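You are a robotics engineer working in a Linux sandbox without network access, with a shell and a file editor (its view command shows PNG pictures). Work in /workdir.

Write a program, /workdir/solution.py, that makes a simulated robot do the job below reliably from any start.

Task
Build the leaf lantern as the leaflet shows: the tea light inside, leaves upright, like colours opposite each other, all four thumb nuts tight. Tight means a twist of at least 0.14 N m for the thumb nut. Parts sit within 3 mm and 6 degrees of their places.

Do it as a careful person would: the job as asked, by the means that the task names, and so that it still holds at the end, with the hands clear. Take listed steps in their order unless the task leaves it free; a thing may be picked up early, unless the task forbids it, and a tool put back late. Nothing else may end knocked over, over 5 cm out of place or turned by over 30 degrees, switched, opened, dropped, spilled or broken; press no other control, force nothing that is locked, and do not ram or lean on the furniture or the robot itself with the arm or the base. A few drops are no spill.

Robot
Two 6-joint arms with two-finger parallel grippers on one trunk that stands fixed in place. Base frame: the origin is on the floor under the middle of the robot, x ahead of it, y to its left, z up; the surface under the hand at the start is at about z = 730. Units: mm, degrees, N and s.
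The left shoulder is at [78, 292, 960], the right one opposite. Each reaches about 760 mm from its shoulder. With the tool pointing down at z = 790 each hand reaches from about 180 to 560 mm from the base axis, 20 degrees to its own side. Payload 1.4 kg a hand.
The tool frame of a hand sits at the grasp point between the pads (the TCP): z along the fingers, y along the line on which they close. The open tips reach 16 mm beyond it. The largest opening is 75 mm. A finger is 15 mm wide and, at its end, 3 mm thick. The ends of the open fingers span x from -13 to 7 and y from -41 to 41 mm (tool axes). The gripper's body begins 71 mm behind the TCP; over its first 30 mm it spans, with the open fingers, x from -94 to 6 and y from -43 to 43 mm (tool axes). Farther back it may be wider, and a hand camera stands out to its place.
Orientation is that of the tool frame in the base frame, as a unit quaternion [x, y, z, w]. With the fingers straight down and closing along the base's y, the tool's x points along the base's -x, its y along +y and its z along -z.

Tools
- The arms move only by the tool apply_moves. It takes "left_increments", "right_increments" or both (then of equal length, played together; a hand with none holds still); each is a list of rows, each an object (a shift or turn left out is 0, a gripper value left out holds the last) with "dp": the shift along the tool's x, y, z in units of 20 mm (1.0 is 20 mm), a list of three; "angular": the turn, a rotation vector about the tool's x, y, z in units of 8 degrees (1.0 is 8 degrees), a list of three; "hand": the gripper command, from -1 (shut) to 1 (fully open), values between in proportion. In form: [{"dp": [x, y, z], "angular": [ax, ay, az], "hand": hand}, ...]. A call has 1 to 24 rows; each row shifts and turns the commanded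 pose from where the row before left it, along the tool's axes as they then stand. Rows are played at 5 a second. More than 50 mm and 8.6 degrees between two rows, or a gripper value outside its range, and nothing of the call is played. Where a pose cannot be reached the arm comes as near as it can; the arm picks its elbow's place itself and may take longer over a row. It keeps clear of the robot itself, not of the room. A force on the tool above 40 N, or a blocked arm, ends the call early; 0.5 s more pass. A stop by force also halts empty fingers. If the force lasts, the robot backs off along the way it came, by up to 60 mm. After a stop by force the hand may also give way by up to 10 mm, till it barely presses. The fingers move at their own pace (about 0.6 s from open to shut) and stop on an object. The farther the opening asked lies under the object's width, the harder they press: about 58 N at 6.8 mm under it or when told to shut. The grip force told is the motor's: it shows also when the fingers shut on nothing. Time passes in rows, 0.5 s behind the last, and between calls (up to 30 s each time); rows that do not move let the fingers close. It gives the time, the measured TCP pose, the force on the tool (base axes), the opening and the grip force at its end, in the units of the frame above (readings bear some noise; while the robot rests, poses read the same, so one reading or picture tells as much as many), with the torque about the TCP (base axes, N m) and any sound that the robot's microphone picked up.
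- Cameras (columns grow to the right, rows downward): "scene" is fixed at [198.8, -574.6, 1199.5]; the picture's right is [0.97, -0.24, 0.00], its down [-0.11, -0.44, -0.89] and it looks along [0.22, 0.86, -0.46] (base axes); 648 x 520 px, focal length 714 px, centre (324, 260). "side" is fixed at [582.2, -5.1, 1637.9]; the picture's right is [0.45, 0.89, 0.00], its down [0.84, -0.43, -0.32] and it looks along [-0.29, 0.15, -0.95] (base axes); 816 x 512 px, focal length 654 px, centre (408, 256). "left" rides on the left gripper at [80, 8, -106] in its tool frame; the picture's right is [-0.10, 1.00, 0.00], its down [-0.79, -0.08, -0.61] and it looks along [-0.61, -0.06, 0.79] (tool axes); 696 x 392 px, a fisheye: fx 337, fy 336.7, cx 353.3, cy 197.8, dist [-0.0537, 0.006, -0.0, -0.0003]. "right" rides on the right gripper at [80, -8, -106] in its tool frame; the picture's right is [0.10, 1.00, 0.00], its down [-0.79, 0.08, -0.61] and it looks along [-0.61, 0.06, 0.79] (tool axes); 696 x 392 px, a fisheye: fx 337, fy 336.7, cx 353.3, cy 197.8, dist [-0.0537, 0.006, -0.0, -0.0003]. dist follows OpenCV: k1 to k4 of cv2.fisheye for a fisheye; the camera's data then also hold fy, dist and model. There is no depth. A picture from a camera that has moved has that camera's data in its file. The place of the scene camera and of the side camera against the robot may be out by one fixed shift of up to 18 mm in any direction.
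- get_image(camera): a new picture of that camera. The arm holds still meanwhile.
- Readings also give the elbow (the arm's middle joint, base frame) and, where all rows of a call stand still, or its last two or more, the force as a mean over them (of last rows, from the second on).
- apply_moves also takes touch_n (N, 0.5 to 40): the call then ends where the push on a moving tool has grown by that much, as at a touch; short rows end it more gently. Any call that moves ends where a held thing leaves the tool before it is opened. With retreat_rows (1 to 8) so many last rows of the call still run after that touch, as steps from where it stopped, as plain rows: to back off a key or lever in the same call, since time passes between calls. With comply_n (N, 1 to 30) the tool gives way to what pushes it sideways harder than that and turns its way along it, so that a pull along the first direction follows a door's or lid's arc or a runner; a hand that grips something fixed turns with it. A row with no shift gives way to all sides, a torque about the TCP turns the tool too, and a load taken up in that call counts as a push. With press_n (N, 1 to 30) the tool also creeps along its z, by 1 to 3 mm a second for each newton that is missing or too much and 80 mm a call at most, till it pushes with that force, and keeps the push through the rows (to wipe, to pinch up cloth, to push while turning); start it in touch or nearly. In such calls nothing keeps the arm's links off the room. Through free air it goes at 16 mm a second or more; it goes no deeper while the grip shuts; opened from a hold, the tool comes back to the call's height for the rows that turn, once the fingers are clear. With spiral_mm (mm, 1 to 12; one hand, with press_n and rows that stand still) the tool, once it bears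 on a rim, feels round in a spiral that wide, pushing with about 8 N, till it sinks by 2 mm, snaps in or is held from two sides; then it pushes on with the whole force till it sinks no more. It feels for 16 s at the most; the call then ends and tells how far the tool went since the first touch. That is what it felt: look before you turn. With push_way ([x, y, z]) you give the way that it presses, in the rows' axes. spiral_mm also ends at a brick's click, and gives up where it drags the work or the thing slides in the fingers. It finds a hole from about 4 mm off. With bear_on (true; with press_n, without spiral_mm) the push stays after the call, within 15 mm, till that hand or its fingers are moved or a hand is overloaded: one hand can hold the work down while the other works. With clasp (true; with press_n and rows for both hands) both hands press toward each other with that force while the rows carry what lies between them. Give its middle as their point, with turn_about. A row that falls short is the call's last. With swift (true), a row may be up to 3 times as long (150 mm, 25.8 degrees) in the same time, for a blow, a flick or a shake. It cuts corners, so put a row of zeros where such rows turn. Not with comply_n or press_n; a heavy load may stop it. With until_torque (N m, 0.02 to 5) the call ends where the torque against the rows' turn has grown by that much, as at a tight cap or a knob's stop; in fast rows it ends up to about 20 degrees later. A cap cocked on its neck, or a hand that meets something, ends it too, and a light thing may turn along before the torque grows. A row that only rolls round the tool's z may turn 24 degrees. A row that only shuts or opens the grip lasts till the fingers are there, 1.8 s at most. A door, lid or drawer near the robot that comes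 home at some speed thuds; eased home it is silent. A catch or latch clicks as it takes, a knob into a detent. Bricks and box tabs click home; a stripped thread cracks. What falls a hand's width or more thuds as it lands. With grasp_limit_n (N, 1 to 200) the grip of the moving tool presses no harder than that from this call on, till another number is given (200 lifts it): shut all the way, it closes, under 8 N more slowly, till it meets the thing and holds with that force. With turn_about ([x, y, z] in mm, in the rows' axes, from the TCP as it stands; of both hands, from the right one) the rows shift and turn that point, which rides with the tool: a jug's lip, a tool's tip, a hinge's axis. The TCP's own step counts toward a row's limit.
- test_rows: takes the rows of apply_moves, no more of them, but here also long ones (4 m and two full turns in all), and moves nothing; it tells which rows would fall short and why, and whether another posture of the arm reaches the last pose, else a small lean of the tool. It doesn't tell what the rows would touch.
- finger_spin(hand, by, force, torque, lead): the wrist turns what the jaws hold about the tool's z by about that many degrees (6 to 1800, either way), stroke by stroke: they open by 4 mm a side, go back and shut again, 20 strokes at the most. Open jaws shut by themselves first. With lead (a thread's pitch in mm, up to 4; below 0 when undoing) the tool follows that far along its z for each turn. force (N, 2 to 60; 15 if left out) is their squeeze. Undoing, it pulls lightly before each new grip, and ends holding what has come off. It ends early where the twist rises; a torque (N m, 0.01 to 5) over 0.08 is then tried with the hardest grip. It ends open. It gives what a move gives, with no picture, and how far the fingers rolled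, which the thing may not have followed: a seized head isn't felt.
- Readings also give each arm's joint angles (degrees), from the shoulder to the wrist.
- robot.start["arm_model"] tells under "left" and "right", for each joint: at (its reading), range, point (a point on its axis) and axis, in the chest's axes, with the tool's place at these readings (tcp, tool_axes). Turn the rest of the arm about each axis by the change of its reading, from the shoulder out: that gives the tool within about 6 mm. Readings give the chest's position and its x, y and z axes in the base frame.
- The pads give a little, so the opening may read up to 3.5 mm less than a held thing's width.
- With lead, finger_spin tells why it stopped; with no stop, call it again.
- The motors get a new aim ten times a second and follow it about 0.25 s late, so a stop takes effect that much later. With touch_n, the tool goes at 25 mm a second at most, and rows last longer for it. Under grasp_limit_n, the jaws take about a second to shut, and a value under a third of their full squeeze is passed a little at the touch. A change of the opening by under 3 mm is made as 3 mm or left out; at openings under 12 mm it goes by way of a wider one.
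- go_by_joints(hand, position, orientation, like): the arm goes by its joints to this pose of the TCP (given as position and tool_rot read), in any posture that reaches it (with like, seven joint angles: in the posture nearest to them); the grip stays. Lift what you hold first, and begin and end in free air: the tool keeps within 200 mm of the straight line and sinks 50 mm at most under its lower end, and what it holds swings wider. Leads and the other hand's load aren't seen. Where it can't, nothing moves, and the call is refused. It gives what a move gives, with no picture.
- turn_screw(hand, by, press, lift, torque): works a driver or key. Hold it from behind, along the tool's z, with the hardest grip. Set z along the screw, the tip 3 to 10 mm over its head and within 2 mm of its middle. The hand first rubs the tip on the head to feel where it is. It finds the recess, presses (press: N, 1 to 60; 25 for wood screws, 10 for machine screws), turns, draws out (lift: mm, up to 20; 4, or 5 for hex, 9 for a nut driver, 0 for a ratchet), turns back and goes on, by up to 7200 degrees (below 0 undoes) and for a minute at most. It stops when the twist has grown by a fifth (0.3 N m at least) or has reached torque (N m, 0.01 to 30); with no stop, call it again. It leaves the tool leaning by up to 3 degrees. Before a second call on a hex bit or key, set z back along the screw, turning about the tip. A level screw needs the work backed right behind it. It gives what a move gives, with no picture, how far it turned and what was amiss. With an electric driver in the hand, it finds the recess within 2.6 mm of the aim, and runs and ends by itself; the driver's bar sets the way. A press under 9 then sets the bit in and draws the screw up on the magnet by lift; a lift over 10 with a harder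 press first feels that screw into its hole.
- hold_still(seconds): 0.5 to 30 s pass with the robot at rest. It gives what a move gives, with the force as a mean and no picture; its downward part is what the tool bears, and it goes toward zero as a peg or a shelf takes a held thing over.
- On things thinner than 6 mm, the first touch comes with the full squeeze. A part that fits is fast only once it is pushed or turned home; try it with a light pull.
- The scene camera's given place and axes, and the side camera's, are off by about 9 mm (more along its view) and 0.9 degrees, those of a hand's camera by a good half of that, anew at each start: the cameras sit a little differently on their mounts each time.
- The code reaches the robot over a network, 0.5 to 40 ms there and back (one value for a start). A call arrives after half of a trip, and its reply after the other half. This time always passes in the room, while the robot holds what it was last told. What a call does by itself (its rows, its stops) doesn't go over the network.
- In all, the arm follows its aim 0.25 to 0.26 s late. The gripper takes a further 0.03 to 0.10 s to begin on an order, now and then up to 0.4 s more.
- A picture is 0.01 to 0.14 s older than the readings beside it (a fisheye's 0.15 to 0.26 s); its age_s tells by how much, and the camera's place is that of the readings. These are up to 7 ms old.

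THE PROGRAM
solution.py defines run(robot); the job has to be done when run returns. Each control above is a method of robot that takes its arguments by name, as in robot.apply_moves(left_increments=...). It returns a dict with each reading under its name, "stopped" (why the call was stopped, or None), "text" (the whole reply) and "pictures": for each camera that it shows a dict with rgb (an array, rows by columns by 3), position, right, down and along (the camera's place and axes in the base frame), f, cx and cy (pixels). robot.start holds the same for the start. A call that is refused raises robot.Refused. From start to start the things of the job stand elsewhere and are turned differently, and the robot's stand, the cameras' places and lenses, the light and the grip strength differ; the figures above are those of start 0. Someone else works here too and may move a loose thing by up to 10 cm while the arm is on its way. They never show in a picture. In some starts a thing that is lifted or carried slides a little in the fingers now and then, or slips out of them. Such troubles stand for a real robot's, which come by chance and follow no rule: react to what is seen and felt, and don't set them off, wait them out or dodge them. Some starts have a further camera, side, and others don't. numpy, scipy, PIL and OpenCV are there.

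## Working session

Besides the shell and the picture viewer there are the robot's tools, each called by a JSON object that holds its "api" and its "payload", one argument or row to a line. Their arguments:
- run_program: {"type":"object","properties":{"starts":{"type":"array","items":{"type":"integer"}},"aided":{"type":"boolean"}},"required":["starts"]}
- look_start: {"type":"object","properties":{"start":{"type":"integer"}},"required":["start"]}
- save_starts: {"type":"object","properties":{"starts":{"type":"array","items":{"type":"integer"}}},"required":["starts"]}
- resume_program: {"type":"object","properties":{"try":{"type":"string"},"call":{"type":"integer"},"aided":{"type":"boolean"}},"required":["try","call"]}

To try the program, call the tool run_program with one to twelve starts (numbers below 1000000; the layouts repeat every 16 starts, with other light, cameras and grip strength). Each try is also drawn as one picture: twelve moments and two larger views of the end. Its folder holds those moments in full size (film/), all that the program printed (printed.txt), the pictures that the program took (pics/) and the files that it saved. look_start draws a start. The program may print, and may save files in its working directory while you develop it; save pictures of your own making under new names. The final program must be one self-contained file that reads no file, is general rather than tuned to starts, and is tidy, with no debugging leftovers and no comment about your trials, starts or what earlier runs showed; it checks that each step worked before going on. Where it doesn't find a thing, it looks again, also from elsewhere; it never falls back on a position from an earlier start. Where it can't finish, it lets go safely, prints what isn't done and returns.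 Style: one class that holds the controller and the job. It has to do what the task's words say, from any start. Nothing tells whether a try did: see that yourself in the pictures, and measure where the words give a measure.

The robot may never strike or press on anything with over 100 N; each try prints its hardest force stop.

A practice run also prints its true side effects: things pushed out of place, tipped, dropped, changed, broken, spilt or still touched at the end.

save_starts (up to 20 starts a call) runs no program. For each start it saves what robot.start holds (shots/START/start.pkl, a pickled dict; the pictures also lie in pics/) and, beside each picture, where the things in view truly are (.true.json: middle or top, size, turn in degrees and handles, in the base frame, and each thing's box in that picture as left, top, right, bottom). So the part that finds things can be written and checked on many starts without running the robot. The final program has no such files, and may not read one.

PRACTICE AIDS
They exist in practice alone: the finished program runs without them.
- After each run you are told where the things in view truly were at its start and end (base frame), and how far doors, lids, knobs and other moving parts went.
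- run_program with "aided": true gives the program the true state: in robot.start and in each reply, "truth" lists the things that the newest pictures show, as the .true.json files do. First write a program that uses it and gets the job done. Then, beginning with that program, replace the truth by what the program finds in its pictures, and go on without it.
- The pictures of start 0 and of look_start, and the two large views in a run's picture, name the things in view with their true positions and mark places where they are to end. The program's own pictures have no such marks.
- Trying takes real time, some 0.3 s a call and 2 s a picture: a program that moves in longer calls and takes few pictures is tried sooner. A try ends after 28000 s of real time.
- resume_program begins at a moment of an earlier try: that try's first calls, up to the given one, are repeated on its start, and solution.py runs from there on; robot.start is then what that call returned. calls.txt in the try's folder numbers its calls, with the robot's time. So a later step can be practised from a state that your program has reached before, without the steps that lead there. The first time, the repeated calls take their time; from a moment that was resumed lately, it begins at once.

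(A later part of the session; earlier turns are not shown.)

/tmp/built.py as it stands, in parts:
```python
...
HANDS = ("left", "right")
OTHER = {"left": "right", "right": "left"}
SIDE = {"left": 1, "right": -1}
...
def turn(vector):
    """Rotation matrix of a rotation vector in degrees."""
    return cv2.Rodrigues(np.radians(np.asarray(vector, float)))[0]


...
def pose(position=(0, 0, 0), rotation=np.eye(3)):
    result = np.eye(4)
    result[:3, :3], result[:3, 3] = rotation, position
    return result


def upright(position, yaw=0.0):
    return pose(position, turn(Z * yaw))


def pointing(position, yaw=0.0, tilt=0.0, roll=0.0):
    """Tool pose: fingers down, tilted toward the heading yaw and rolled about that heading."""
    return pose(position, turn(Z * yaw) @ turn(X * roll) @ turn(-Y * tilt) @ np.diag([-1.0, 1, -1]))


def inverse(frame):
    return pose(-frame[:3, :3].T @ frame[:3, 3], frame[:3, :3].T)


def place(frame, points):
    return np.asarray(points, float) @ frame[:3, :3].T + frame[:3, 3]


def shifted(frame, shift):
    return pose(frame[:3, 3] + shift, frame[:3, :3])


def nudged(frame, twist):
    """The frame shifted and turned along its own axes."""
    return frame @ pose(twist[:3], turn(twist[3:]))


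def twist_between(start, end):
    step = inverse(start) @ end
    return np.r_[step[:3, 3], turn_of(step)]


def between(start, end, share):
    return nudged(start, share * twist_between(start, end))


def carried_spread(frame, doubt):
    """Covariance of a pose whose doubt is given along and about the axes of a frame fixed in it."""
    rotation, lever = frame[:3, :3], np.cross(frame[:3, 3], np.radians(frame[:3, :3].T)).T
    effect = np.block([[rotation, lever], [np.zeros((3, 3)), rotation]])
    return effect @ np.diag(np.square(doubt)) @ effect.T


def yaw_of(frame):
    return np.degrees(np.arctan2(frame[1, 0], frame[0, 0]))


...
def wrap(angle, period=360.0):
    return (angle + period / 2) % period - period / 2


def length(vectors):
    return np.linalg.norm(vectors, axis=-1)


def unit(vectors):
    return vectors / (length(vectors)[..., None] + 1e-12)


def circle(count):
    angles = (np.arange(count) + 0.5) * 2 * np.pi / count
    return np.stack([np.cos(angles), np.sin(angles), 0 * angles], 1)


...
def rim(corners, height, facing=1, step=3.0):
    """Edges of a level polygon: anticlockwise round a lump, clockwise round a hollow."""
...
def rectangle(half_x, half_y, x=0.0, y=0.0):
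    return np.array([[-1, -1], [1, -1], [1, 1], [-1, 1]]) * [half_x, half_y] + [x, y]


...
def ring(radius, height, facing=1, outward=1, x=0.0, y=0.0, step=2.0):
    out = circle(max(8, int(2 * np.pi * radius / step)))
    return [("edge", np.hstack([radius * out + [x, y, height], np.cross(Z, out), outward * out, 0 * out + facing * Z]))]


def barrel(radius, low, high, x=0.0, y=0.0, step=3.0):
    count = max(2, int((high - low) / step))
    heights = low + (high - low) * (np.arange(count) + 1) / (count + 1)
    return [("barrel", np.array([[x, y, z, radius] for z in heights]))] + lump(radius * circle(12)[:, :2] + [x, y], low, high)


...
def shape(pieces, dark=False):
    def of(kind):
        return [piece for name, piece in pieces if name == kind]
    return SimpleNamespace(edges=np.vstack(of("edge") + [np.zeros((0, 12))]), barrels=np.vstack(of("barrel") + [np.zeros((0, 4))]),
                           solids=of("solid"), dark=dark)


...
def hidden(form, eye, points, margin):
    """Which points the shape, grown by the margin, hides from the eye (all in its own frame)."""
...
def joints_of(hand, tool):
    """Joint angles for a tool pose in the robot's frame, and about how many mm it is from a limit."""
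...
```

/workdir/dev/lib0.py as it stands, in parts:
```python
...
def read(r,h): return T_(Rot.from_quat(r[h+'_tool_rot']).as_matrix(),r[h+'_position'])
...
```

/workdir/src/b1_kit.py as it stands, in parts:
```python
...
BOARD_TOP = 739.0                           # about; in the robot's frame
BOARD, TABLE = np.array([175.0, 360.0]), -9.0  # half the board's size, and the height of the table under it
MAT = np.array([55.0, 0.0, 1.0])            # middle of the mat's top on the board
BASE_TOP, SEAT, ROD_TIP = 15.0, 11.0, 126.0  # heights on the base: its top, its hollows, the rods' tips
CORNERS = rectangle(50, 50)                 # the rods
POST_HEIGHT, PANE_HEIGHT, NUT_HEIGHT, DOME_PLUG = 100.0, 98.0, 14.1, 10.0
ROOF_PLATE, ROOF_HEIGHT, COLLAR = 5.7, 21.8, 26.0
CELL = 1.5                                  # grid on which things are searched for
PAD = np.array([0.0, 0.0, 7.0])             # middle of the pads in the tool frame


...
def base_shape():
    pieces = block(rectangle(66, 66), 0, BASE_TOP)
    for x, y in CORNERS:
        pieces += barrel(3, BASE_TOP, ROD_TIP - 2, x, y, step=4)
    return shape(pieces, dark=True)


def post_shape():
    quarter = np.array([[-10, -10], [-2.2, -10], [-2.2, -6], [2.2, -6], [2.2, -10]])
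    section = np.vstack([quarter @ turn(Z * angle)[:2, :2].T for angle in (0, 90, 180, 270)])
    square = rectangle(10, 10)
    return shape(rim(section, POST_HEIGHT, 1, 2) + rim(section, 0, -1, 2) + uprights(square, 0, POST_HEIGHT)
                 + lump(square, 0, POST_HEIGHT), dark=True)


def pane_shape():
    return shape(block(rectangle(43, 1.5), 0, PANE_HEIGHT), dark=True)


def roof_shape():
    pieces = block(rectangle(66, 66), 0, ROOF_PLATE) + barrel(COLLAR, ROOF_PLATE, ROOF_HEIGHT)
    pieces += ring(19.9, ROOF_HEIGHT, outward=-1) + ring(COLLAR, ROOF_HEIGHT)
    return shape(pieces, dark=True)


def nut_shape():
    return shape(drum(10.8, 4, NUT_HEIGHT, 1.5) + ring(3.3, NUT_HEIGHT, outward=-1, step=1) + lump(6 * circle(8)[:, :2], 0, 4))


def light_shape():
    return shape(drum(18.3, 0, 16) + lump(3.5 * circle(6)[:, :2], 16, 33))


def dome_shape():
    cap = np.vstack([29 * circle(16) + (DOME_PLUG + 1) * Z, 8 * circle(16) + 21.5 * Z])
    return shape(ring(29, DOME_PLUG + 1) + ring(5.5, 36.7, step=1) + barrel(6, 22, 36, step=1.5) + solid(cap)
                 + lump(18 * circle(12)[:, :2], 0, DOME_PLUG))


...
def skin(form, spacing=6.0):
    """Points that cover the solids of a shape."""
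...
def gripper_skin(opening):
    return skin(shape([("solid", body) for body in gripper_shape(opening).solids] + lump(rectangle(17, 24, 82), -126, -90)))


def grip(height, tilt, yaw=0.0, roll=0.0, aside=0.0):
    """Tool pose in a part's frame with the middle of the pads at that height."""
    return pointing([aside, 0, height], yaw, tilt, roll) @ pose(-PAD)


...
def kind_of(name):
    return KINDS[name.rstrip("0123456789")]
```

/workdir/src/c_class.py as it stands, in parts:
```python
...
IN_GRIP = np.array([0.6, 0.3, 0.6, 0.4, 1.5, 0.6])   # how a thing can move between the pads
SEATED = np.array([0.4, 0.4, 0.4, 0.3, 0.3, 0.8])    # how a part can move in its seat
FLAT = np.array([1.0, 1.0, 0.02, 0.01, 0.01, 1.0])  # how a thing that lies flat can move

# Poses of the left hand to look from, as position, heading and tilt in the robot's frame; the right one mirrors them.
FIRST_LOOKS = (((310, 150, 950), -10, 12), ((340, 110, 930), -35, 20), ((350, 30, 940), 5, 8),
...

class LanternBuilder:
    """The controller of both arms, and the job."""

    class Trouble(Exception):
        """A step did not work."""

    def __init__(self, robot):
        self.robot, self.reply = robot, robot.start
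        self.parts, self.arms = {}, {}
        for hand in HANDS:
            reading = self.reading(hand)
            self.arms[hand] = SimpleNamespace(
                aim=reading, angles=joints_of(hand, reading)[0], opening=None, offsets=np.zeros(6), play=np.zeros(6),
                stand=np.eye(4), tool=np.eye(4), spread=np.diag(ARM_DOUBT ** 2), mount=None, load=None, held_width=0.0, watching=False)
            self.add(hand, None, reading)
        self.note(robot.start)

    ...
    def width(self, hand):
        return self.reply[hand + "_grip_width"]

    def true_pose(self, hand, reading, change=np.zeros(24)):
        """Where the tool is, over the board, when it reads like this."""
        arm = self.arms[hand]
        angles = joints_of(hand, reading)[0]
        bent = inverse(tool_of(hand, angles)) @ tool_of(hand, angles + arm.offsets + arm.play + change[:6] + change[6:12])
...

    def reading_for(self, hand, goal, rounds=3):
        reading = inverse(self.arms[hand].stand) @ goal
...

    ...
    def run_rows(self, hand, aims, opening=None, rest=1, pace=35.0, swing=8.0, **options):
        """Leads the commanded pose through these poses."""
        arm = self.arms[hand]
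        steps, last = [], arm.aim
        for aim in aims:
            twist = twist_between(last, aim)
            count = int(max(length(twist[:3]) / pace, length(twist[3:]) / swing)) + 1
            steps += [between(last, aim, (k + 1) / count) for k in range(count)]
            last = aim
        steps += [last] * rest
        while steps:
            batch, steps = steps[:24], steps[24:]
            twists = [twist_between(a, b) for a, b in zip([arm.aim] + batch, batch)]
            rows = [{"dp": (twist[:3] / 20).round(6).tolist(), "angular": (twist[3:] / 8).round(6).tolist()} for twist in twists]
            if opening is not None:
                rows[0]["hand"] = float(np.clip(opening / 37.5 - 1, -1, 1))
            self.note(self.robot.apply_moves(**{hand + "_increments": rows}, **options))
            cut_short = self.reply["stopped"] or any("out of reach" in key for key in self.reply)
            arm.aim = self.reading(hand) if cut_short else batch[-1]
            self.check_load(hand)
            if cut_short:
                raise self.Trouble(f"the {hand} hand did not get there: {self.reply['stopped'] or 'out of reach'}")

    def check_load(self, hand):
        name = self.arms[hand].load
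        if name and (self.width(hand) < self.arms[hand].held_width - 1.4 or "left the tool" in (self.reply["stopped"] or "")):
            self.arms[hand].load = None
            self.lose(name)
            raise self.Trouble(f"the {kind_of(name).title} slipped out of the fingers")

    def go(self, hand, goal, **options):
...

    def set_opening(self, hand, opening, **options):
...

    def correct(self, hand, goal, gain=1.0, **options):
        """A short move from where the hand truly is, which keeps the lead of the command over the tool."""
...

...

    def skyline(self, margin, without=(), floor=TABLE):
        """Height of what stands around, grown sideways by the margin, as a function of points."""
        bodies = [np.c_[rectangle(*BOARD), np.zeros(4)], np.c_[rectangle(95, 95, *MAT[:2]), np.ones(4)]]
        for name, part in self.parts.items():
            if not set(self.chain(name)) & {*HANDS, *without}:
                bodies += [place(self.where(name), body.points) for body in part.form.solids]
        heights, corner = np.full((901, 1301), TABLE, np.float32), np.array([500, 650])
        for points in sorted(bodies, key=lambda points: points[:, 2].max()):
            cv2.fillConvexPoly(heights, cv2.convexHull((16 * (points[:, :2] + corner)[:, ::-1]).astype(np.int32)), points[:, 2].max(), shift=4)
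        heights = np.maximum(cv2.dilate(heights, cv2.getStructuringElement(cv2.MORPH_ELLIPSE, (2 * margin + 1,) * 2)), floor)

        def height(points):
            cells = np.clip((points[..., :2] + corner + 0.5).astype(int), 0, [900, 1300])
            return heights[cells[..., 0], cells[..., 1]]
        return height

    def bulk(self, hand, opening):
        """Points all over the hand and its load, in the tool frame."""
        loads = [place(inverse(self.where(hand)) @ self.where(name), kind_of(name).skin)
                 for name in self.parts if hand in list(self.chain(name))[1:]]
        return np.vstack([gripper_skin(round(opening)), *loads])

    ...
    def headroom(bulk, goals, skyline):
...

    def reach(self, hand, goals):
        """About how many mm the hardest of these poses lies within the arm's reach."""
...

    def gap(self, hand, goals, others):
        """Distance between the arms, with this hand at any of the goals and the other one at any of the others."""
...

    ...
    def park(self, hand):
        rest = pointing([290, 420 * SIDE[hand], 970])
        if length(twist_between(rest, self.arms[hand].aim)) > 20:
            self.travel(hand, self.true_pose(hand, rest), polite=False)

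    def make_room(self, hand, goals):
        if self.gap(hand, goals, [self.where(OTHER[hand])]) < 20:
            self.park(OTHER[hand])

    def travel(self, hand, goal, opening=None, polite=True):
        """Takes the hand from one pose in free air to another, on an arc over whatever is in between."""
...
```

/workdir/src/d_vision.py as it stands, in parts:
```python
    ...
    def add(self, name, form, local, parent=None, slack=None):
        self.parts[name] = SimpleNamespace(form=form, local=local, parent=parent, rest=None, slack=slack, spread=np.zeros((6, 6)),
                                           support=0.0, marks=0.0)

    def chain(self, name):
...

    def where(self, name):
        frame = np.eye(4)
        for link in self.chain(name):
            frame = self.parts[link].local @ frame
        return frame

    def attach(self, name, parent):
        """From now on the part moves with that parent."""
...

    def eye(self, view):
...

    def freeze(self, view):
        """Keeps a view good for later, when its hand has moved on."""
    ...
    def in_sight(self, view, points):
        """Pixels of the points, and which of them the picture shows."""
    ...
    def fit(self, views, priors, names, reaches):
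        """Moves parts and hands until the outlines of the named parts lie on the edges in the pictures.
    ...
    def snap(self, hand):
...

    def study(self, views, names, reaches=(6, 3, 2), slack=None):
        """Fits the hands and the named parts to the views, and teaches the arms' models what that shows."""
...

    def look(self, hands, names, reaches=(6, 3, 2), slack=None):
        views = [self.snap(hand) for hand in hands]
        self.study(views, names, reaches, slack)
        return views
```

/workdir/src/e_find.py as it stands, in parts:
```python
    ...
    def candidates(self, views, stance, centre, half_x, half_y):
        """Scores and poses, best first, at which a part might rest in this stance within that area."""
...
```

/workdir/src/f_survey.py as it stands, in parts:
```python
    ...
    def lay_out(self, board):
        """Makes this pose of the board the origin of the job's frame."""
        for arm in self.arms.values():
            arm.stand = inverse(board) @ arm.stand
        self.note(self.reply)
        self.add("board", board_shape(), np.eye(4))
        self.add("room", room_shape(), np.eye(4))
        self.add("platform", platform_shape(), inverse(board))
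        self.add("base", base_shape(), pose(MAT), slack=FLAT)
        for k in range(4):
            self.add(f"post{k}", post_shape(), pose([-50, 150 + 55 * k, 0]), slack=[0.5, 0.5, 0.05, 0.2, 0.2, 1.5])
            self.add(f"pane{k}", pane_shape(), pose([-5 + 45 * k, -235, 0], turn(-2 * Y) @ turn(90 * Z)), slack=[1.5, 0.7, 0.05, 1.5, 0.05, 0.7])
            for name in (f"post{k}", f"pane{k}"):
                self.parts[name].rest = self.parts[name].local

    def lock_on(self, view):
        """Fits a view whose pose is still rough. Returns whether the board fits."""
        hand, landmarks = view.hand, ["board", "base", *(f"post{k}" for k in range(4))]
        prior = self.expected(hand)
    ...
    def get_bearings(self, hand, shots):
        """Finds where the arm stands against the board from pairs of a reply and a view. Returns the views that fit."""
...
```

```bash
cd /workdir; cp -r src /tmp/src_old; python - <<'E'
p='/workdir/src/b1_kit.py'; t=open(p).read()
t=t[:t.index("def grip(height")]+'''def grip(height, tilt, yaw=0.0, roll=0.0):
    """Tool pose in a part's frame with the middle of the pads at that height."""
    return pointing(height * Z, yaw, tilt, roll) @ pose(-PAD)


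def grip_above(height, tilt, yaw=0.0):
    """The same, with the lowest corner of the fingers at that height."""
    return grip(height + 9 * np.cos(np.radians(tilt)) + 7.5 * abs(np.sin(np.radians(tilt))), tilt, yaw)


def stance(top, height, symmetry, frame=np.eye(4)):
    """A way for a part to rest: the level outline that it then shows, at that height, and its frame."""
    edges = shape(top).edges
    return SimpleNamespace(edges=edges, height=height, frame=frame, radius=length(edges[:, :2]).max(),
                           yaws=list(np.arange(0, symmetry, 2.5)) or [0.0])


def kind(form, title, width, opening, release, lift, symmetry, grips, stances):
    """What the robot needs to know about a kind of part.

    width is what the jaws read on it, opening what they need to go round it and release to leave it; lift frees it from
    where it stands; it looks the same after a turn of symmetry degrees; grips are pairs of a cost and a tool pose in its frame."""
    return SimpleNamespace(form=form, skin=skin(form), title=title, width=width, opening=opening, release=release, lift=lift,
                           turns=[upright([0, 0, 0], yaw) for yaw in range(0, 360, symmetry)], grips=grips, stances=stances)


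def seat(frame, entry=0.0, hover=25.0, parent="base", sweep=0):
    """A place for a part. From entry mm above, it is guided; it comes down from hover mm above; there it is turned by sweep degrees."""
    return SimpleNamespace(frame=frame, entry=entry, hover=hover, parent=parent, sweep=sweep)


TILTS = (0, 10, 20, 30, 40, -15, -30)
PLATE = rim(rectangle(66, 66), 0, step=CELL)
COLLAR_GRIPS = [(abs(t - 20) / 5, grip_above(ROOF_PLATE + 2.5, t, yaw)) for t in TILTS[:5] for yaw in range(0, 360, 15)]
KINDS = {
    "base": kind(base_shape(), "base", 5, 24, 22, 0, 360,
                 [(abs(t - 20) / 5, pose([*corner, 0]) @ grip(90, t, np.degrees(np.arctan2(*-corner[::-1])) + yaw))
                  for t in TILTS[:5] for corner in CORNERS for yaw in range(-75, 76, 25)], [stance(PLATE, BASE_TOP, 90)]),
    "lantern": kind(base_shape(), "lantern", 50.5, 70, 66, 8, 360, [(cost, pose(ROOF_SEAT * Z) @ tool) for cost, tool in COLLAR_GRIPS],
                    [stance(PLATE, ROOF_SEAT + ROOF_PLATE, 90)]),
    "light": kind(light_shape(), "tea light", 35.5, 52, 41, 45, 15, [(abs(t - 10) / 5, grip_above(5, t)) for t in TILTS],
                  [stance(ring(18.3, 0, step=1), 16, 0)]),
    "post": kind(post_shape(), "post", 19.3, 35, 30, 45, 90,
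                 [(abs(t - 20) / 5 + (h - 70) / 5, grip(h, t)) for t in range(0, 51, 5) for h in (70, 84)],
                 [stance(rim(rectangle(10, 10), 0, step=1), POST_HEIGHT, 90)]),
    "pane": kind(pane_shape(), "pane", 2.1, 22, 14, 32, 180, [(abs(t - 15) / 5, grip(86, t)) for t in range(0, 51, 5)], []),
    "roof": kind(roof_shape(), "roof", 50.5, 70, 64, 45, 90, [entry for k, entry in enumerate(COLLAR_GRIPS) if k % 24 < 6],
                 [stance(PLATE, ROOF_PLATE, 90)]),
    "nut": kind(nut_shape(), "thumb nut", 20, 35, 32, 45, 15, [(abs(t - 10) / 5, grip_above(NUT_GRIP, t)) for t in TILTS],
                [stance(ring(10.8, 0, step=1), NUT_HEIGHT, 0)]),
    "dome": kind(dome_shape(), "dome", 11, 28, 24, 45, 15, [(abs(t - 15) / 5, grip_above(24, t)) for t in TILTS],
                 [stance(ring(29, 0, step=1), DOME_PLUG + 1, 0)]),
}
LIGHT_SEAT = seat(pose(12 * Z), 3, 120)
POST_SEATS = [seat(pose([*CORNERS[k], SEAT]), ROD_TIP - SEAT, 125) for k in (1, 2, 0, 3)]
PANE_SEATS = [seat(upright([x, y, SEAT], 90 * (y == 0)), POST_HEIGHT, 110) for x, y in ((50, 0), (0, 50), (0, -50), (-50, 0))]
NUT_SEATS = [seat(pose([*CORNERS[k], ROD_TIP - NUT_LEAD_IN]), NUT_LEAD_IN, 18, sweep=60) for k in (1, 3, 2, 0)]
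ROOF_PLACE = seat(pose(ROOF_SEAT * Z), ROD_TIP - ROOF_SEAT, 25)
DOME_SEAT = seat(pose((ROOF_SEAT + ROOF_HEIGHT - DOME_PLUG) * Z), DOME_PLUG, 22)
'''
t=t.replace('''ROOF_PLATE, ROOF_HEIGHT, COLLAR = 5.7, 21.8, 26.0
''','''ROOF_PLATE, ROOF_HEIGHT, COLLAR = 5.7, 21.8, 26.0
ROOF_SEAT = SEAT + POST_HEIGHT
NUT_LEAD_IN, NUT_GRIP, PITCH = 3.4, 4.0, 1.0  # how far a nut slips on unturned, how high the fingertips hold it, its thread
''')
t=t.replace('''        pieces += barrel(3, BASE_TOP, ROD_TIP - 2, x, y, step=4)
''','''        pieces += barrel(3, BASE_TOP, ROD_TIP - 10, x, y, step=4) + barrel(3, ROD_TIP - 10, ROD_TIP - 1, x, y, step=1.5)
''')
open(p,'w').write(t)

p='/workdir/src/c_class.py'; t=open(p).read()
t=t.replace("FLAT = np.array([1.0, 1.0, 0.02, 0.01, 0.01, 1.0])  # how a thing that lies flat can move\n","FLAT = np.array([1.0, 1.0, 0.02, 0.01, 0.01, 1.0])   # how a thing that lies flat can move\nTIPPED = np.array([1.0, 1.0, 0.3, 0.3, 0.3, 1.0])    # and one that lies across an edge\n")
a=t.index("# Poses of the left hand"); b=t.index("\n\nclass LanternBuilder")
t=t[:a]+'''# Poses of the left hand, as position, heading and tilt in the robot's frame; the right one mirrors them.
REST = ((290, 420, 970), 0, 0)
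VANTAGES = (((400, 280, 940), 0, 5), ((420, 100, 940), 0, 10), ((350, 30, 940), 5, 8), ((310, 150, 950), -10, 12),
            ((260, 150, 950), -90, -10), ((440, 180, 940), -75, 10), ((420, 360, 950), -80, 0),
            ((270, 330, 950), -90, -10), ((250, 20, 945), -80, 0), ((340, 110, 930), -35, 20), ((300, 150, 950), 70, 0), ((300, 330, 950), 0, -5))


def mirrored(hand, position, yaw, tilt):
    return pointing(np.multiply(position, [1, SIDE[hand], 1]), SIDE[hand] * yaw, tilt)
'''+t[b:]
t=t.replace("self.parts, self.arms = {}, {}\n","self.parts, self.arms, self.missing = {}, {}, {}\n        self.site, self.red, self.tight = pose(MAT), set(), set()\n")
t=t.replace('''        """Leads the commanded pose through these poses."""''','''        """Leads the commanded pose through these poses. Returns whether the torque that the options name ended it."""''')
t=t.replace('''            if cut_short:
                raise self.Trouble(f"the {hand} hand did not get there: {self.reply['stopped'] or 'out of reach'}")
''','''            if "torque grew" in (self.reply["stopped"] or ""):
                return True
            if cut_short:
                raise self.Trouble(f"the {hand} hand did not get there: {self.reply['stopped'] or 'out of reach'}")
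        return False
''')
t=t.replace('''            self.arms[hand].load = None
            self.lose(name)
            raise self.Trouble(f"the {kind_of(name).title} slipped out of the fingers")
''','''            self.arms[hand].load = None
            self.lose(name, "slipped out of the fingers")
''')
t=t.replace("def skyline(self, margin, without=(), floor=TABLE):","def skyline(self, margin, without=(), floor=TABLE, extra=()):")
t=t.replace("np.c_[rectangle(95, 95, *MAT[:2]), np.ones(4)]]","np.c_[rectangle(95, 95, *MAT[:2]), np.ones(4)], *extra]")
t=t.replace("kind_of(name).skin)\n                 for name in self.parts if","part.kind.skin)\n                 for name, part in self.parts.items() if")
t=t.replace("rest = pointing([290, 420 * SIDE[hand], 970])","rest = mirrored(hand, *REST)")
t=t.replace("[self.where(OTHER[hand])]) < 20","[self.where(OTHER[hand])]) < 28")
open(p,'w').write(t)

p='/workdir/src/d_vision.py'; t=open(p).read()
t=t.replace('''        self.parts[name] = SimpleNamespace(form=form, local=local, parent=parent, rest=None, slack=slack, spread=np.zeros((6, 6)),
                                           support=0.0, marks=0.0)
''','''        self.parts[name] = SimpleNamespace(kind=KINDS.get(name.rstrip("0123")), form=form, local=local, parent=parent, rest=None, slack=slack,
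                                           spread=np.zeros((6, 6)), support=0.0, marks=0.0)
''')
t=t.replace('''    def where(self, name):''','''    def family(self, name):
        """The part and all that moves with it."""
        return [other for other in self.parts if name in self.chain(other)]

    def where(self, name):''')
t=t[:t.index("    def look(self")]+'''    def agreement(self, name):
        """Share of the outlines of a part and its family that lay on edges at the last fit, and how much of them was in sight."""
        parts = [self.parts[other] for other in self.family(name)]
        marks = sum(part.marks for part in parts)
        return sum(part.support * part.marks for part in parts) / max(marks, 1e-9), marks

    def regain(self, views, name, guesses):
        """Tries other poses for a part that fits badly. Returns whether one was clearly better."""
        part = self.parts[name]
        spread = carried_spread(inverse(part.local) @ pose(PAD) if part.parent in HANDS else np.eye(4), 3 * np.array(part.slack))
        best, before = (self.agreement(name)[0] + 0.1, part.local), part.local
        for guess in guesses:
            part.local = guess
            self.fit(views, {name: (guess, spread)}, self.family(name), (8, 4, 2))
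            share, marks = self.agreement(name)
            if share > max(best[0], 0.55) and marks > 20:
                best = (share, part.local)
        part.local = best[1]
        return part.local is not before
'''
open(p,'w').write(t)

p='/workdir/src/e_find.py'; t=open(p).read()
t+='''
    def locate(self, name, views):
        """Looks for a missing part all over the table in these views. Returns whether it is found."""
        part, taken, ground = self.missing[name], self.skyline(2), self.skyline(0, self.parts)
        middle = part.kind.skin.mean(0)
        guesses = [guess for stance in part.kind.stances for guess in self.candidates(views, stance, [0, 0], *(BOARD + 25))]
        guesses = sorted((guess for guess in guesses if taken(place(guess[1], middle)) < 5), key=lambda guess: -guess[0])
        self.parts[name], best = part, (0.25, None, None)
        for score, frame in guesses[:4]:
            points = place(frame, part.kind.skin)
            heights = ground(points[points[:, 2] < points[:, 2].min() + 1])
            flat = np.ptp(heights) == 0
            part.local = shifted(frame, heights.mean() * Z)
            doubt = carried_spread(pose(middle, frame[:3, :3].T), [3, 3, 0.02, 0.01, 0.01, 3] if flat else [3, 3, 2, 10, 10, 3])
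            self.fit(views, {name: (part.local, doubt)}, [name], (6, 4, 3, 2, 2))
            if part.support > 0.5 and score * part.support > best[0]:
                best = (score * part.support, part.local, FLAT if flat else TIPPED)
        if best[1] is None:
            del self.parts[name]
            return False
        part.local, part.slack = best[1:]
        del self.missing[name]
        return True

    def lose(self, name, reason):
        """Notes that a part's place is no longer known."""
        self.attach(name, None)
        part = self.parts[name]
        if name != "base":
            self.missing[name], part.rest = self.parts.pop(name), None
        raise self.Trouble(f"the {part.kind.title} {reason}")

    def viewpoints(self, point):
        """Hands and poses to look from: first round about the point, then all over the table."""
        skylines, near = [self.skyline(margin, floor=40) for margin in (10, 15)], []
        for bearing in (180, 100, 260, 140, 220):
            way = turn(Z * bearing) @ X
            options = [(self.strain(hand, goal, 0, 75, skylines), hand, goal) for hand in HANDS for distance, tilt in ((70, 0), (120, 12), (190, 28))
                       for goal in [pointing([*point[:2], 165] + distance * way, bearing + 180, tilt)]]
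            cost, hand, goal = min(options, key=lambda option: option[0])
            if cost < np.inf:
                near.append((hand, goal))
        return near[:3] + [(hand, self.true_pose(hand, mirrored(hand, *vantage))) for hand in HANDS for vantage in VANTAGES]

    def view_from(self, hand, goal):
        self.travel(hand, goal, 75)
        view = self.snap(hand)
        self.study([view], ["base"], (10, 6, 3, 2))
        return self.freeze(view)

    def search(self, name):
        """Looks for a missing part from one place after another."""
        views = []
        for hand, goal in self.viewpoints(self.missing[name].local[:3, 3]):
            views.append(self.view_from(hand, goal))
            if len(views) % 3 == 0 and self.locate(name, views):
                return
        raise self.Trouble(f"the {self.missing[name].kind.title} is nowhere to be seen")

    def redness(self, name, views):
        """How much redder than green the leaf on a pane looks."""
        points, total, weights = place(self.where(name), [[x, 0, z] for x in range(-18, 19, 3) for z in range(36, 76, 3)]), 0.0, 1e-9
        for view in views:
            normal = self.where(name)[:3, 1]
            facing = unit(self.eye(view)[:3, 3] - points[0]) @ normal
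            pixels, shown = self.in_sight(view, points + 2 * np.sign(facing) * normal)
            red, green, _ = view.rgb[tuple(pixels[shown].round().astype(int).T[::-1])].T
            total, weights = total + facing ** 2 * ((red - green) / (red + green + 20)).sum(), weights + facing ** 2 * shown.sum()
        return total / weights
'''
open(p,'w').write(t)

p='/workdir/src/f_survey.py'; t=open(p).read()
t=t.replace('''            for name in (f"post{k}", f"pane{k}"):
                self.parts[name].rest = self.parts[name].local
''','''            for name in (f"post{k}", f"pane{k}"):
                self.parts[name].rest = self.parts[name].local
        for name in ("roof", "dome", "light", *NUTS):
            self.add(name, KINDS[name.rstrip("0123")].form, np.eye(4))
            self.missing[name] = self.parts.pop(name)
''')
t+='''
    def survey(self):
        """Calibrates both hands, and finds the board and all that lies on it."""
        shots = {hand: [] for hand in HANDS}
        for hand in HANDS:
            self.run_rows(hand, [mirrored(hand, *REST)], 75)
        for vantages in (VANTAGES[:7], VANTAGES[7:]):
            views = {}
            for hand in HANDS:
                for vantage in vantages:
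                    self.run_rows(hand, [mirrored(hand, *vantage)])
                    shots[hand].append((self.reply, self.snap(hand)))
                views[hand] = self.get_bearings(hand, shots[hand])
                self.run_rows(hand, [mirrored(hand, *REST)])
            if min(map(len, views.values())) >= 4:
                views = views["left"] + views["right"]
                if all([self.locate(name, views) for name in list(self.missing)]) or len(shots["left"]) == len(VANTAGES):
                    self.study(views, ["base", *POSTS, *PANES])
                    self.red = set(sorted(PANES, key=lambda name: self.redness(name, views))[2:])
                    return
        raise self.Trouble("the cameras on the hands do not find the work board")
'''
open(p,'w').write(t)
p='/workdir/src/b1_kit.py'; t=open(p).read()
t=t.replace("LIGHT_SEAT = seat","POSTS, PANES, NUTS = ([f\"{name}{k}\" for k in range(4)] for name in (\"post\", \"pane\", \"nut\"))\nLIGHT_SEAT = seat")
open(p,'w').write(t)
E
cat > src/g_plan.py <<'E'

    # ------------------------------------------------------------------------ choosing how to take a part

    def strain(self, hand, goal, rise, opening, skylines):
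        """How awkward it is to come down to this pose from rise mm above; infinite where that can't be done."""
        goals = [shifted(goal, height * Z) for height in (rise, 0)]
        joints = [joints_of(hand, self.reading_for(hand, step, 1)) for step in goals]
        margin = min(margin for _, margin in joints)
        if margin < 4:
            return np.inf
        tight, wide = (self.headroom(gripper_skin(opening), goals, skyline) for skyline in skylines)
        if tight < 0.5:
            return np.inf
        platform = inverse(self.where("platform"))
        blind = hidden(self.parts["platform"].form, (platform @ goals[0] @ self.arms[hand].mount)[:3, 3], place(platform, [goal[:3, 3]]), 0)
        across = max(0, 40 - SIDE[hand] * (platform @ goal)[1, 3]) / 25
        return max(0, 30 - margin) / 4 + abs(joints[1][0][5]) / 40 + across + 4 * (wide < 0.5) + 8 * blind[0]

    def skylines(self, *without, extra=()):
        return [self.skyline(margin, without, extra=extra) for margin in (1, 6)]

    def seat_pose(self, seat):
        return self.where(seat.parent) @ seat.frame

    def best_turn(self, hand, name, grip, seat, skylines, opening):
        """Strain and pose of the part for the easiest of the like ways in which it can sit in the seat, held with this grip."""
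        options = []
        for spin in self.parts[name].kind.turns:
            frame, strain = self.seat_pose(seat) @ spin, 0.0
            for yaw in range(0, seat.sweep + 1, 30):
                if strain < np.inf:
                    strain = max(strain, self.strain(hand, frame @ upright([0, 0, 0], -yaw) @ grip, seat.hover, opening, skylines))
            options.append((strain, spin))
        return min(options, key=lambda option: option[0])

    def plan(self, name, target, limit=np.inf):
        """The hand and the grip that best take the part from where it is to the target seat; its cost is the limit if none does better."""
        kind, skylines = self.parts[name].kind, self.skylines(name)
        source, best = seat(np.eye(4), hover=max(kind.lift, 30), parent=name), SimpleNamespace(cost=limit, hand=None)
        for cost, grip in sorted(kind.grips, key=lambda entry: entry[0]):
            for hand in HANDS:
                if cost < best.cost:
                    first, spin = self.best_turn(hand, name, grip, source, skylines, kind.opening)
                    if cost + first < best.cost:
                        second, last_spin = self.best_turn(hand, name, grip, target, skylines, kind.release)
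                        if cost + first + second < best.cost:
                            best = SimpleNamespace(cost=cost + first + second, name=name, hand=hand, grip=spin @ grip,
                                                   goal=self.seat_pose(target) @ last_spin @ grip)
        return best

    def ease(self, name, frame, skylines):
        """The least cost of taking the part from this pose."""
        kind, best = self.parts[name].kind, np.inf
        for cost, grip in sorted(kind.grips, key=lambda entry: entry[0]):
            for hand in HANDS:
                if cost < best:
                    best = min(best, cost + self.best_turn(hand, name, grip, seat(frame, hover=kind.lift, parent=None), skylines, kind.opening)[0])
        return best

    def lookout(self, hand, work):
        """A pose from which the hand can watch the lantern, across the line of sight of the other one at work there."""
        skylines, best = [self.skyline(margin) for margin in (8, 15)], (np.inf, None)
        sight = unit((work[0] @ self.arms[OTHER[hand]].mount)[:2, 2])
        for distance in (190, 220, 260):
            for bearing in SIDE[hand] * np.arange(60, 166, 15):
                way = turn(Z * bearing) @ X
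                goal = pointing(self.where("base")[:3, 3] + distance * way + (130 + 0.35 * distance) * Z, bearing + 180, 30)
                cost = distance / 15 + 12 * (way[:2] @ sight) ** 2 - 3 * (length(goal[:3, 3] - self.where(hand)[:3, 3]) < 12)
                cost += self.strain(hand, goal, 0, 75, skylines)
                if cost < best[0] and self.gap(hand, [goal], work) > 36:
                    best = (cost, goal)
        return best[1]

    def plan_stroke(self, name):
        """The hand, the grip and the yaws, in order, for long and easy strokes on a nut."""
        axis, skylines, best = self.rod_axis(name, NUT_DOWN + 1.5), self.skylines(name), (np.inf, None)
        for hand in HANDS:
            for tilt in (0, 10, 20, 30):
                grip = grip_above(NUT_GRIP, tilt)
                strains = [self.strain(hand, axis @ upright([0, 0, 0], yaw) @ grip, 20, 32, skylines) for yaw in range(0, 360, 10)]
                worst = np.array(strains)
                for count in range(1, 18):
                    worst = np.maximum(worst, np.roll(strains, count))
                    cost = worst.min() + tilt / 10 + 160 / count
                    if cost < best[0]:
                        best = (cost, (hand, grip, 10.0 * worst.argmin(), 10.0 * (worst.argmin() - count)))
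        if best[1] is None:
            raise self.Trouble("no hand can turn the thumb nut there")
        return best[1]

    # ------------------------------------------------------------------------ choosing where to work

    def lane(self, site):
        """The strip of board over which the base slides between its mat and the site."""
        return np.vstack([place(frame, np.c_[rectangle(66, 66), np.full(4, 15)]) for frame in (pose(MAT), self.where("base"), site)])

    def surroundings(self, name, site):
        """Skylines as they will be when the part's turn comes."""
        lantern = place(pose(MAT) if name == "dome" else site, np.c_[rectangle(66, 66), np.full(4, 135)])
        return self.skylines(name, "base", extra=[lantern])

    def in_lane(self, names, site):
        """Which of these things stand in the way of the base."""
        lane = self.skyline(10, self.parts, extra=[self.lane(site)])
        return [name for name in names if lane(place(self.where(name), skin(self.parts[name].form))).max() > 5]

    def loose(self):
        return [name for name in ("light", *NUTS, "dome") if name in self.parts and not self.parts[name].parent]

    def choose_site(self):
        """Where the lantern can be built with the least trouble: the panes need it within close reach of the hands."""
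        base, home, best = self.parts["base"], self.where("base"), (np.inf, None)
        spots = [place(self.where("platform"), [x, y, BOARD_TOP]) for x in (415, 395, 375) for y in range(-40, 61, 20)]
        for site in [home, *(pose(spot * [1, 1, 0]) for spot in spots)]:
            if site is not home and (self.in_lane(["room", "roof", *POSTS, *PANES], site) or site[0, 3] < 72 - BOARD[0]):
                continue
            cost = (site is not home) * (8 + 4 * len(self.in_lane(self.loose(), site)) + length(site[:3, 3] - home[:3, 3]) / 50)
            base.local = site
            for place_for_pane in PANE_SEATS:
                cost += self.plan(PANES[1], place_for_pane, best[0] - cost).cost if cost < best[0] else 0
            base.local = home
            if cost < best[0]:
                best = (cost, site)
        if best[1] is None:
            raise self.Trouble("there is no place where the hands reach all round the lantern")
        return best[1]

    def plan_aside(self, name, onward=None):
        """A free spot for the part, and the plan for taking it there. From there it is easily taken, to the onward seat if one is given."""
        part, later = self.parts[name], self.surroundings(name, self.site)
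        radius, start = length(part.kind.skin[:, :2]).max(), part.local
        taken = self.skyline(int(radius) + 22, [name], extra=[self.lane(self.site)])
        spots = np.mgrid[radius + 12 - BOARD[0]:BOARD[0] - radius:16, radius + 12 - BOARD[1]:BOARD[1] - radius:16, 0:1].reshape(3, -1).T
        spots = spots[taken(spots) < 1.5]
        handy = length(place(inverse(self.where("platform")), spots)[:, :2] - [350, 0])
        spots = spots[np.argsort(length(spots - start[:3, 3]) + handy)]
        best, tried = (np.inf, None, None), []
        for spot in spots:
            if len(tried) > (5 if best[0] < np.inf else 40):
                break
            if self.skyline(int(radius), self.parts)(spot) > 0 or any(length(spot - other) < 30 for other in tried):
                continue
            tried.append(spot)
            target, cost = seat(pose(spot), hover=part.kind.lift, parent=None), self.ease(name, pose(spot), later)
            if onward and cost < best[0]:
                part.local = target.frame
                cost, part.local = self.plan(name, onward).cost, start
            if cost < best[0]:
                plan = self.plan(name, target, best[0] - cost)
                if plan.hand:
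                    best = (cost + plan.cost, plan, target)
        if best[1] is None:
            raise self.Trouble(f"no hand can take the {part.kind.title} from where it is")
        return best[1:]
E
cat > src/h_handle.py <<'E'

    # ------------------------------------------------------------------------ taking and putting

    def stand_by(self, hand, work):
        """Sets the hand to watch the lantern, if there is a place for it clear of the other one's work."""
        goal, self.arms[hand].watching = self.lookout(hand, work), False
        if goal is not None:
            if length(twist_between(goal, self.where(hand))) > 12:
                self.travel(hand, goal, 75)
            self.arms[hand].watching = True

    def watch(self, hand, name, reaches=(6, 3, 2), give=1.0):
        """A look at the part and at the lantern. Returns whether the part is seen where it is thought to be."""
        part, base = self.parts[name], self.parts["base"]
        near = length((self.where(name) - self.where("base"))[:2, 3]) < 120
        views = [self.snap(other) for other in ([hand, OTHER[hand]] if near and self.arms[OTHER[hand]].watching else [hand])]
        names = list(dict.fromkeys([name, *self.family("base")]))
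        self.study(views, names, reaches, {name: give * np.array(part.slack)})
        share, marks = self.agreement("base")
        if share < 0.6 and marks > 60 and not base.parent:
            guesses = [nudged(base.local, [*shift, 0, 0, yaw]) for yaw in (0, -6, 6) for shift in [(0, 0, 0), *(7 * circle(4))]]
            found = self.candidates([self.freeze(copy(view)) for view in views], self.lantern_stance(), base.local[:3, 3], 120, 120)
            guesses += [upright([*frame[:2, 3], base.local[2, 3]], yaw_of(base.local) + wrap(yaw_of(frame) - yaw_of(base.local), 90))
                        for _, frame in found[:4]]
            self.regain(views, "base", guesses)
            self.study(views, names)
        if part.parent in HANDS and self.agreement(name)[0] < 0.6:
            down = inverse(self.where(hand))[:3, :3] @ -Z
            self.regain(views, name, [pose(PAD + drop * down, turn(angle * Y)) @ pose(-PAD) @ part.local
                                      for drop in (0, 4, 8, 13) for angle in (0, -7, 7, -15, 15)])
            self.study(views, names)
        return self.agreement(name)[0] > 0.45

    def lantern_stance(self):
        return KINDS["lantern" if "roof" in self.family("base") else "base"].stances[0]

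    def steer(self, hand, goal, within=0.7):
        """Short moves until the readings put the hand at the goal. Returns whether any was needed."""
        for count in range(4):
            error = twist_between(goal, self.where(hand))
            if length(error[:3] * np.sqrt(1 - 0.85 * goal[2, :3] ** 2)) < within and length(error[3:]) < 1.2 * within:
                break
            self.correct(hand, goal, 0.8 if length(error) < 4 else 1.0)
        return count > 0

    def close_on(self, hand, name):
        kind = self.parts[name].kind
        self.set_opening(hand, 0)
        if abs(self.width(hand) - kind.width) > min(3, 0.6 * kind.width):
            self.set_opening(hand, kind.opening)
            raise self.Trouble(f"the fingers did not close on the {kind.title}")

    def pick(self, hand, name, grip):
        """Grips the part where it is seen, and lifts it."""
        part, arm = self.parts[name], self.arms[hand]
        self.make_room(hand, [self.where(name) @ grip])
        self.travel(hand, shifted(self.where(name) @ grip, 45 * Z), part.kind.opening)
        for height, give, reaches in ((45, 3, (12, 6, 3, 2)), (20, 1, (6, 3, 2))):
            if height < 45:
                self.correct(hand, shifted(self.where(name) @ grip, height * Z))
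            if not self.watch(hand, name, reaches, give):
                self.lose(name, "is not where it was")
        self.correct(hand, self.where(name) @ grip, pace=12)
        self.watch(hand, name)
        self.steer(hand, self.where(name) @ grip, 1.0)
        self.close_on(hand, name)
        part.rest = None
        self.watch(hand, name)
        self.attach(name, hand)
        part.slack, arm.load, arm.held_width = IN_GRIP, name, self.width(hand)
        if part.kind.lift:
            self.go(hand, shifted(self.where(hand), part.kind.lift * Z), pace=15)
            self.watch(hand, name, give=2)

    def offset(self, name, seat):
        return twist_between(self.seat_pose(seat), self.where(name))

    def over(self, name, seat, shift):
        """Pose of the hand that has its part so far from the seat."""
        return self.seat_pose(seat) @ pose(shift) @ inverse(self.parts[name].local)

    def line_up(self, hand, name, seat, shift, within=0.7):
        """Brings the held part there by sight."""
        for attempt in range(4):
            if not self.steer(hand, self.over(name, seat, shift), within) and attempt:
                break
            self.watch(hand, name)

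    def insert(self, hand, name, seat):
        """Lowers the held part into its seat. Returns the seat, turned as the part now sits in it."""
        part = self.parts[name]
        strain, spin = self.best_turn(hand, name, inverse(part.local), seat, self.skylines(name), part.kind.release)
        seat = copy(seat)
        seat.frame = seat.frame @ spin
        work = [self.over(name, seat, height * Z) for height in (0, seat.hover)]
        self.make_room(hand, work)
        self.travel(hand, work[1])
        if seat.parent and not self.arms[OTHER[hand]].watching:
            self.stand_by(OTHER[hand], work)
        self.watch(hand, name, (10, 6, 3, 2), 2)
        for trial in [(0, 0, 0), (0, 0, 0), *(0.8 * circle(5))]:
            self.line_up(hand, name, seat, trial + (seat.entry + 3) * Z, 0.7 if seat.parent else 2)
            push = self.offset(name, seat)[2] - max(seat.entry - 6, -2)
            self.run_rows(hand, [shifted(self.arms[hand].aim, -push * Z)], pace=3)
            self.watch(hand, name)
            if self.offset(name, seat)[2] < max(seat.entry - 3, 1.7):
                break
            self.go(hand, self.over(name, seat, (seat.entry + 5) * Z))
        else:
            raise self.Trouble(f"the {part.kind.title} does not go in")
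        for height in (80, 45, 18, 6, -2):
            if height < seat.entry - 8:
                self.correct(hand, self.over(name, seat, height * Z), pace=8 if height > 0 else 3)
                self.watch(hand, name)
        return seat

    def let_go(self, hand, name, seat):
        """Opens the fingers, sees where the part stays, and draws the hand out."""
        part, self.arms[hand].load = self.parts[name], None
        self.set_opening(hand, part.kind.release)
        self.attach(name, seat.parent)
        if seat.parent:
            part.slack, part.rest = SEATED, seat.frame
        else:
            part.slack = TIPPED if name == "base" else FLAT
            part.local = upright([*part.local[:2, 3], seat.frame[2, 3]], yaw_of(part.local))
        self.watch(hand, name)
        self.back_off(hand)

    def back_off(self, hand):
        """Raises the hand until it is clear of everything, or as far as it reaches."""
        here, bulk, skyline = self.where(hand), self.bulk(hand, self.width(hand)), self.skyline(10, floor=28)
        for height in range(0, 160, 5):
            if self.headroom(bulk, [shifted(here, height * Z)], skyline) > 10 or self.reach(hand, [shifted(here, (height + 5) * Z)]) < 2:
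                break
        if height:
            self.go(hand, shifted(here, height * Z), pace=20)

    def set_aside(self, name, onward=None):
        plan, spot = self.plan_aside(name, onward)
        self.pick(plan.hand, name, plan.grip)
        self.let_go(plan.hand, name, self.insert(plan.hand, name, spot))

    def fetch(self, names, seat):
        """Takes whichever of these parts goes best to the seat; by way of a free spot where no grip suits both ends."""
        for hand, arm in self.arms.items():
            if arm.load:
                return hand, arm.load
        for name in list(self.missing):
            self.search(name)
        for _ in range(2):
            best = SimpleNamespace(cost=np.inf, hand=None)
            for name in names:
                best = min(best, self.plan(name, seat, best.cost), key=lambda plan: plan.cost)
            if best.hand:
                work = [shifted(best.goal, share * seat.hover * Z) for share in (0, 0.5, 1)]
                self.stand_by(OTHER[best.hand], work + [shifted(self.where(best.name) @ best.grip, height * Z) for height in (0, 60)])
                self.pick(best.hand, best.name, best.grip)
                return best.hand, best.name
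            self.set_aside(min(names, key=lambda name: self.ease(name, self.where(name), self.skylines(name))), seat)
        raise self.Trouble(f"no hand can take the {self.parts[names[0]].kind.title} to its place")

    def shift_base(self, site):
        """Slides the bare base by a rod, or carries the closed lantern by its collar just clear of the board, to the site."""
        base, target = self.parts["base"], seat(site, hover=30, parent=None)
        hand = base.parent
        if not hand:
            plan = self.plan("base", target)
            if not plan.hand:
                raise self.Trouble(f"no hand can move the {base.kind.title}")
            hand = plan.hand
            self.make_room(hand, [self.where("base") @ plan.grip, plan.goal])
            self.pick(hand, "base", plan.grip)
        start = upright([*self.where("base")[:2, 3], 0], yaw_of(self.where("base")))
        count = int(length(twist_between(start, site)) / 40) + 1
        for step in range(count):
            frame = shifted(between(start, site, (step + 1) / count), base.kind.lift * Z)
            self.correct(hand, frame @ inverse(base.local), pace=8, swing=3)
            self.watch(hand, "base")
        if base.kind.lift:
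            self.line_up(hand, "base", target, 4 * Z, 0.9)
            self.run_rows(hand, [shifted(self.arms[hand].aim, -9 * Z)], pace=3)
        self.let_go(hand, "base", target)
E
cat > src/i_nuts.py <<'E'

    # ------------------------------------------------------------------------ turning the nuts

    def rod_axis(self, name, height=None):
        """A frame on the rod that bears the nut, square with the base, at the nut's foot or at that height."""
        x, y, z = self.parts[name].local[:3, 3]
        return self.where("base") @ pose([50 * np.sign(x), 50 * np.sign(y), z if height is None else height])

    def round_rod(self, hand, axis, grip, first, last, step, lead=0.0):
        """Aims that take the hand round the rod from the first yaw to the last."""
        yaws = np.linspace(first, last, int(abs(last - first) / step) + 2)
        return [self.reading_for(hand, axis @ upright(lead * (yaw - first) / 360 * Z, yaw) @ grip) for yaw in yaws]

    def stroke(self, hand, axis, grip, first, last, step, press, torque):
        """Turns the gripped nut, bearing down so that the lantern stays put. Returns whether its twist ended the stroke."""
        aims = self.round_rod(hand, axis, grip, first, last, step, PITCH)
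        pressed = [shifted(aim, -press * Z) for aim in aims]
        return self.run_rows(hand, pressed + aims[-1:], rest=0, swing=step + 0.4, until_torque=torque, swift=step > 8)

    def start_nut(self, hand, name, seat):
        """Gives the nut that has just been set on its rod a first turn, and leaves it there."""
        part, grip = self.parts[name], inverse(self.parts[name].local)
        self.stroke(hand, self.seat_pose(seat), grip, 0, -seat.sweep, 7.5, 3, 0.15)
        self.arms[hand].load = None
        self.set_opening(hand, part.kind.release)
        part.parent, part.local, part.slack = "base", seat.frame, ON_ROD
        self.watch(hand, name)
        self.back_off(hand)

    def tighten(self, name):
        """Runs a nut down its rod, stroke by stroke, and twists it tight."""
        part = self.parts[name]
        hand, grip, first, last = self.plan_stroke(name)

        def axis():
            return self.rod_axis(name, max(part.local[2, 3], NUT_DOWN + 1.5))
        self.make_room(hand, [axis() @ upright([0, 0, 0], yaw) @ grip for yaw in np.linspace(first, last, 7)])
        self.travel(hand, axis() @ upright(25 * Z, first) @ grip, part.kind.release)
        self.arms[OTHER[hand]].watching, snug = False, False
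        for _ in range(int(10 * 360 / (first - last)) + 3):
            if not self.watch(hand, name, (8, 4, 2)):
                raise self.Trouble("the thumb nut is not seen on its rod")
            if length(twist_between(axis() @ upright([0, 0, 0], first) @ grip, self.where(hand))[:3]) > 6:
                self.correct(hand, axis() @ upright([0, 0, 0], first) @ grip, pace=12)
                self.watch(hand, name)
            self.steer(hand, axis() @ upright([0, 0, 0], first) @ grip, 1.2)
            self.close_on(hand, name)
            before, left = self.where("base"), part.local[2, 3] - NUT_DOWN
            if snug:
                stopped = self.stroke(hand, axis(), grip, first, max(last, first - 30), 2, 9, 0.25)
            else:
                stopped = self.stroke(hand, axis(), grip, first, last, 12 if left > 1.5 else 8, 5, 0.15)
            self.set_opening(hand, part.kind.release)
            if stopped or snug:
                self.watch(hand, name, (8, 4, 2))
                turned = twist_between(before, self.where("base"))[5] < -4
                if snug and (stopped or turned):
                    self.tight.add(name)
                    part.rest = part.local = pose([*part.local[:2, 3], NUT_DOWN])
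                    self.back_off(hand)
                    return
                snug = part.local[2, 3] - NUT_DOWN < 1.2
            now = last + wrap(yaw_of(inverse(axis()) @ self.where(hand) @ inverse(grip)) - last + 60) - 60 if first - last < 120 else \
                (first + last) / 2 + wrap(yaw_of(inverse(axis()) @ self.where(hand) @ inverse(grip)) - (first + last) / 2)
            self.run_rows(hand, self.round_rod(hand, axis(), grip, now, first, 16), swing=17, swift=True)
        raise self.Trouble("the thumb nut does not come tight")
E
python - <<'E'
p='/workdir/src/i_nuts.py'; t=open(p).read()
a=t.index("            now = last"); b=t.index("            self.run_rows(hand, self.round_rod")
t=t[:a]+"            middle = (first + last) / 2\n            now = middle + wrap(yaw_of(inverse(axis()) @ self.where(hand) @ inverse(grip)) - middle)\n"+t[b:]
open(p,'w').write(t)
p='/workdir/src/b1_kit.py'; t=open(p).read()
t=t.replace("ROOF_SEAT = SEAT + POST_HEIGHT\n","ROOF_SEAT = SEAT + POST_HEIGHT\nNUT_DOWN = ROOF_SEAT + ROOF_PLATE\n")
open(p,'w').write(t)
p='/workdir/src/c_class.py'; t=open(p).read()
t=t.replace("FLAT = np.array([1.0, 1.0, 0.02","ON_ROD = np.array([0.1, 0.1, 1.0, 0.05, 0.05, 0.01])  # how a nut can move on its rod\nFLAT = np.array([1.0, 1.0, 0.02")
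open(p,'w').write(t)
E
cat > src/j_job.py <<'E'

    # ------------------------------------------------------------------------ the job

    def attempt(self, step, *arguments):
        """Does a step; after any trouble, frees the hands from the work and begins the step anew."""
        for tries_left in range(5, -1, -1):
            try:
                return step(*arguments)
            except self.Trouble:
                if not tries_left:
                    raise
                self.recover()

    def recover(self):
        for hand, arm in self.arms.items():
            if not arm.load and self.width(hand) < 10:
                self.set_opening(hand, 22)
            if arm.load != "base":
                self.back_off(hand)

    def waiting(self, names):
        """Those of the parts that are not yet built in."""
        return [name for name in names if name not in self.family("base")]

    def install(self, names, seat):
        """Builds one of these parts in at the seat."""
        hand, name = self.fetch(self.waiting(names), seat)
        seat = self.insert(hand, name, seat)
        if name in NUTS:
            self.start_nut(hand, name, seat)
        else:
            self.let_go(hand, name, seat)
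        return name

    def clear_site(self):
        """Moves what lies in the way of the base, or would be too close beside the lantern to be taken."""
        for name in list(self.missing):
            self.search(name)
        moving = length(self.site - self.where("base")).max() > 15
        for name in self.loose():
            if moving and self.in_lane([name], self.site) or self.ease(name, self.where(name), self.surroundings(name, self.site)) > 14:
                self.set_aside(name)

    def bring_to(self, site):
        error = twist_between(site, self.where("base"))
        if self.parts["base"].parent or length(error[:2]) > 2 or abs(error[5]) > 3:
            self.shift_base(site)

    def build(self):
        self.survey()
        self.site = self.choose_site()
        if "light" in self.parts and self.plan("light", LIGHT_SEAT, 15).hand:
            self.attempt(self.install, ["light"], LIGHT_SEAT)
        self.attempt(self.clear_site)
        self.attempt(self.bring_to, self.site)
        if self.waiting(["light"]):
            self.attempt(self.install, ["light"], LIGHT_SEAT)
        for place_for_post in POST_SEATS:
            self.attempt(self.install, POSTS, place_for_post)
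        first = self.attempt(self.install, PANES, PANE_SEATS[0])
        alike = [name for name in PANES if (name in self.red) == (first in self.red)]
        for place_for_pane in PANE_SEATS[1:3]:
            self.attempt(self.install, [name for name in PANES if name not in alike], place_for_pane)
        self.attempt(self.install, alike, PANE_SEATS[3])
        self.attempt(self.install, ["roof"], ROOF_PLACE)
        for place_for_nut in NUT_SEATS:
            self.attempt(self.tighten, self.attempt(self.install, NUTS, place_for_nut))
        self.parts["base"].kind = KINDS["lantern"]
        self.attempt(self.bring_to, pose(MAT))
        self.attempt(self.install, ["dome"], DOME_SEAT)
        for hand in HANDS:
            self.park(hand)
E
cat > src/z_run.py <<'E'


def run(robot):
    LanternBuilder(robot).build()
E
grep -n "kind_of" src/*.py
```

```text
(no output)
```

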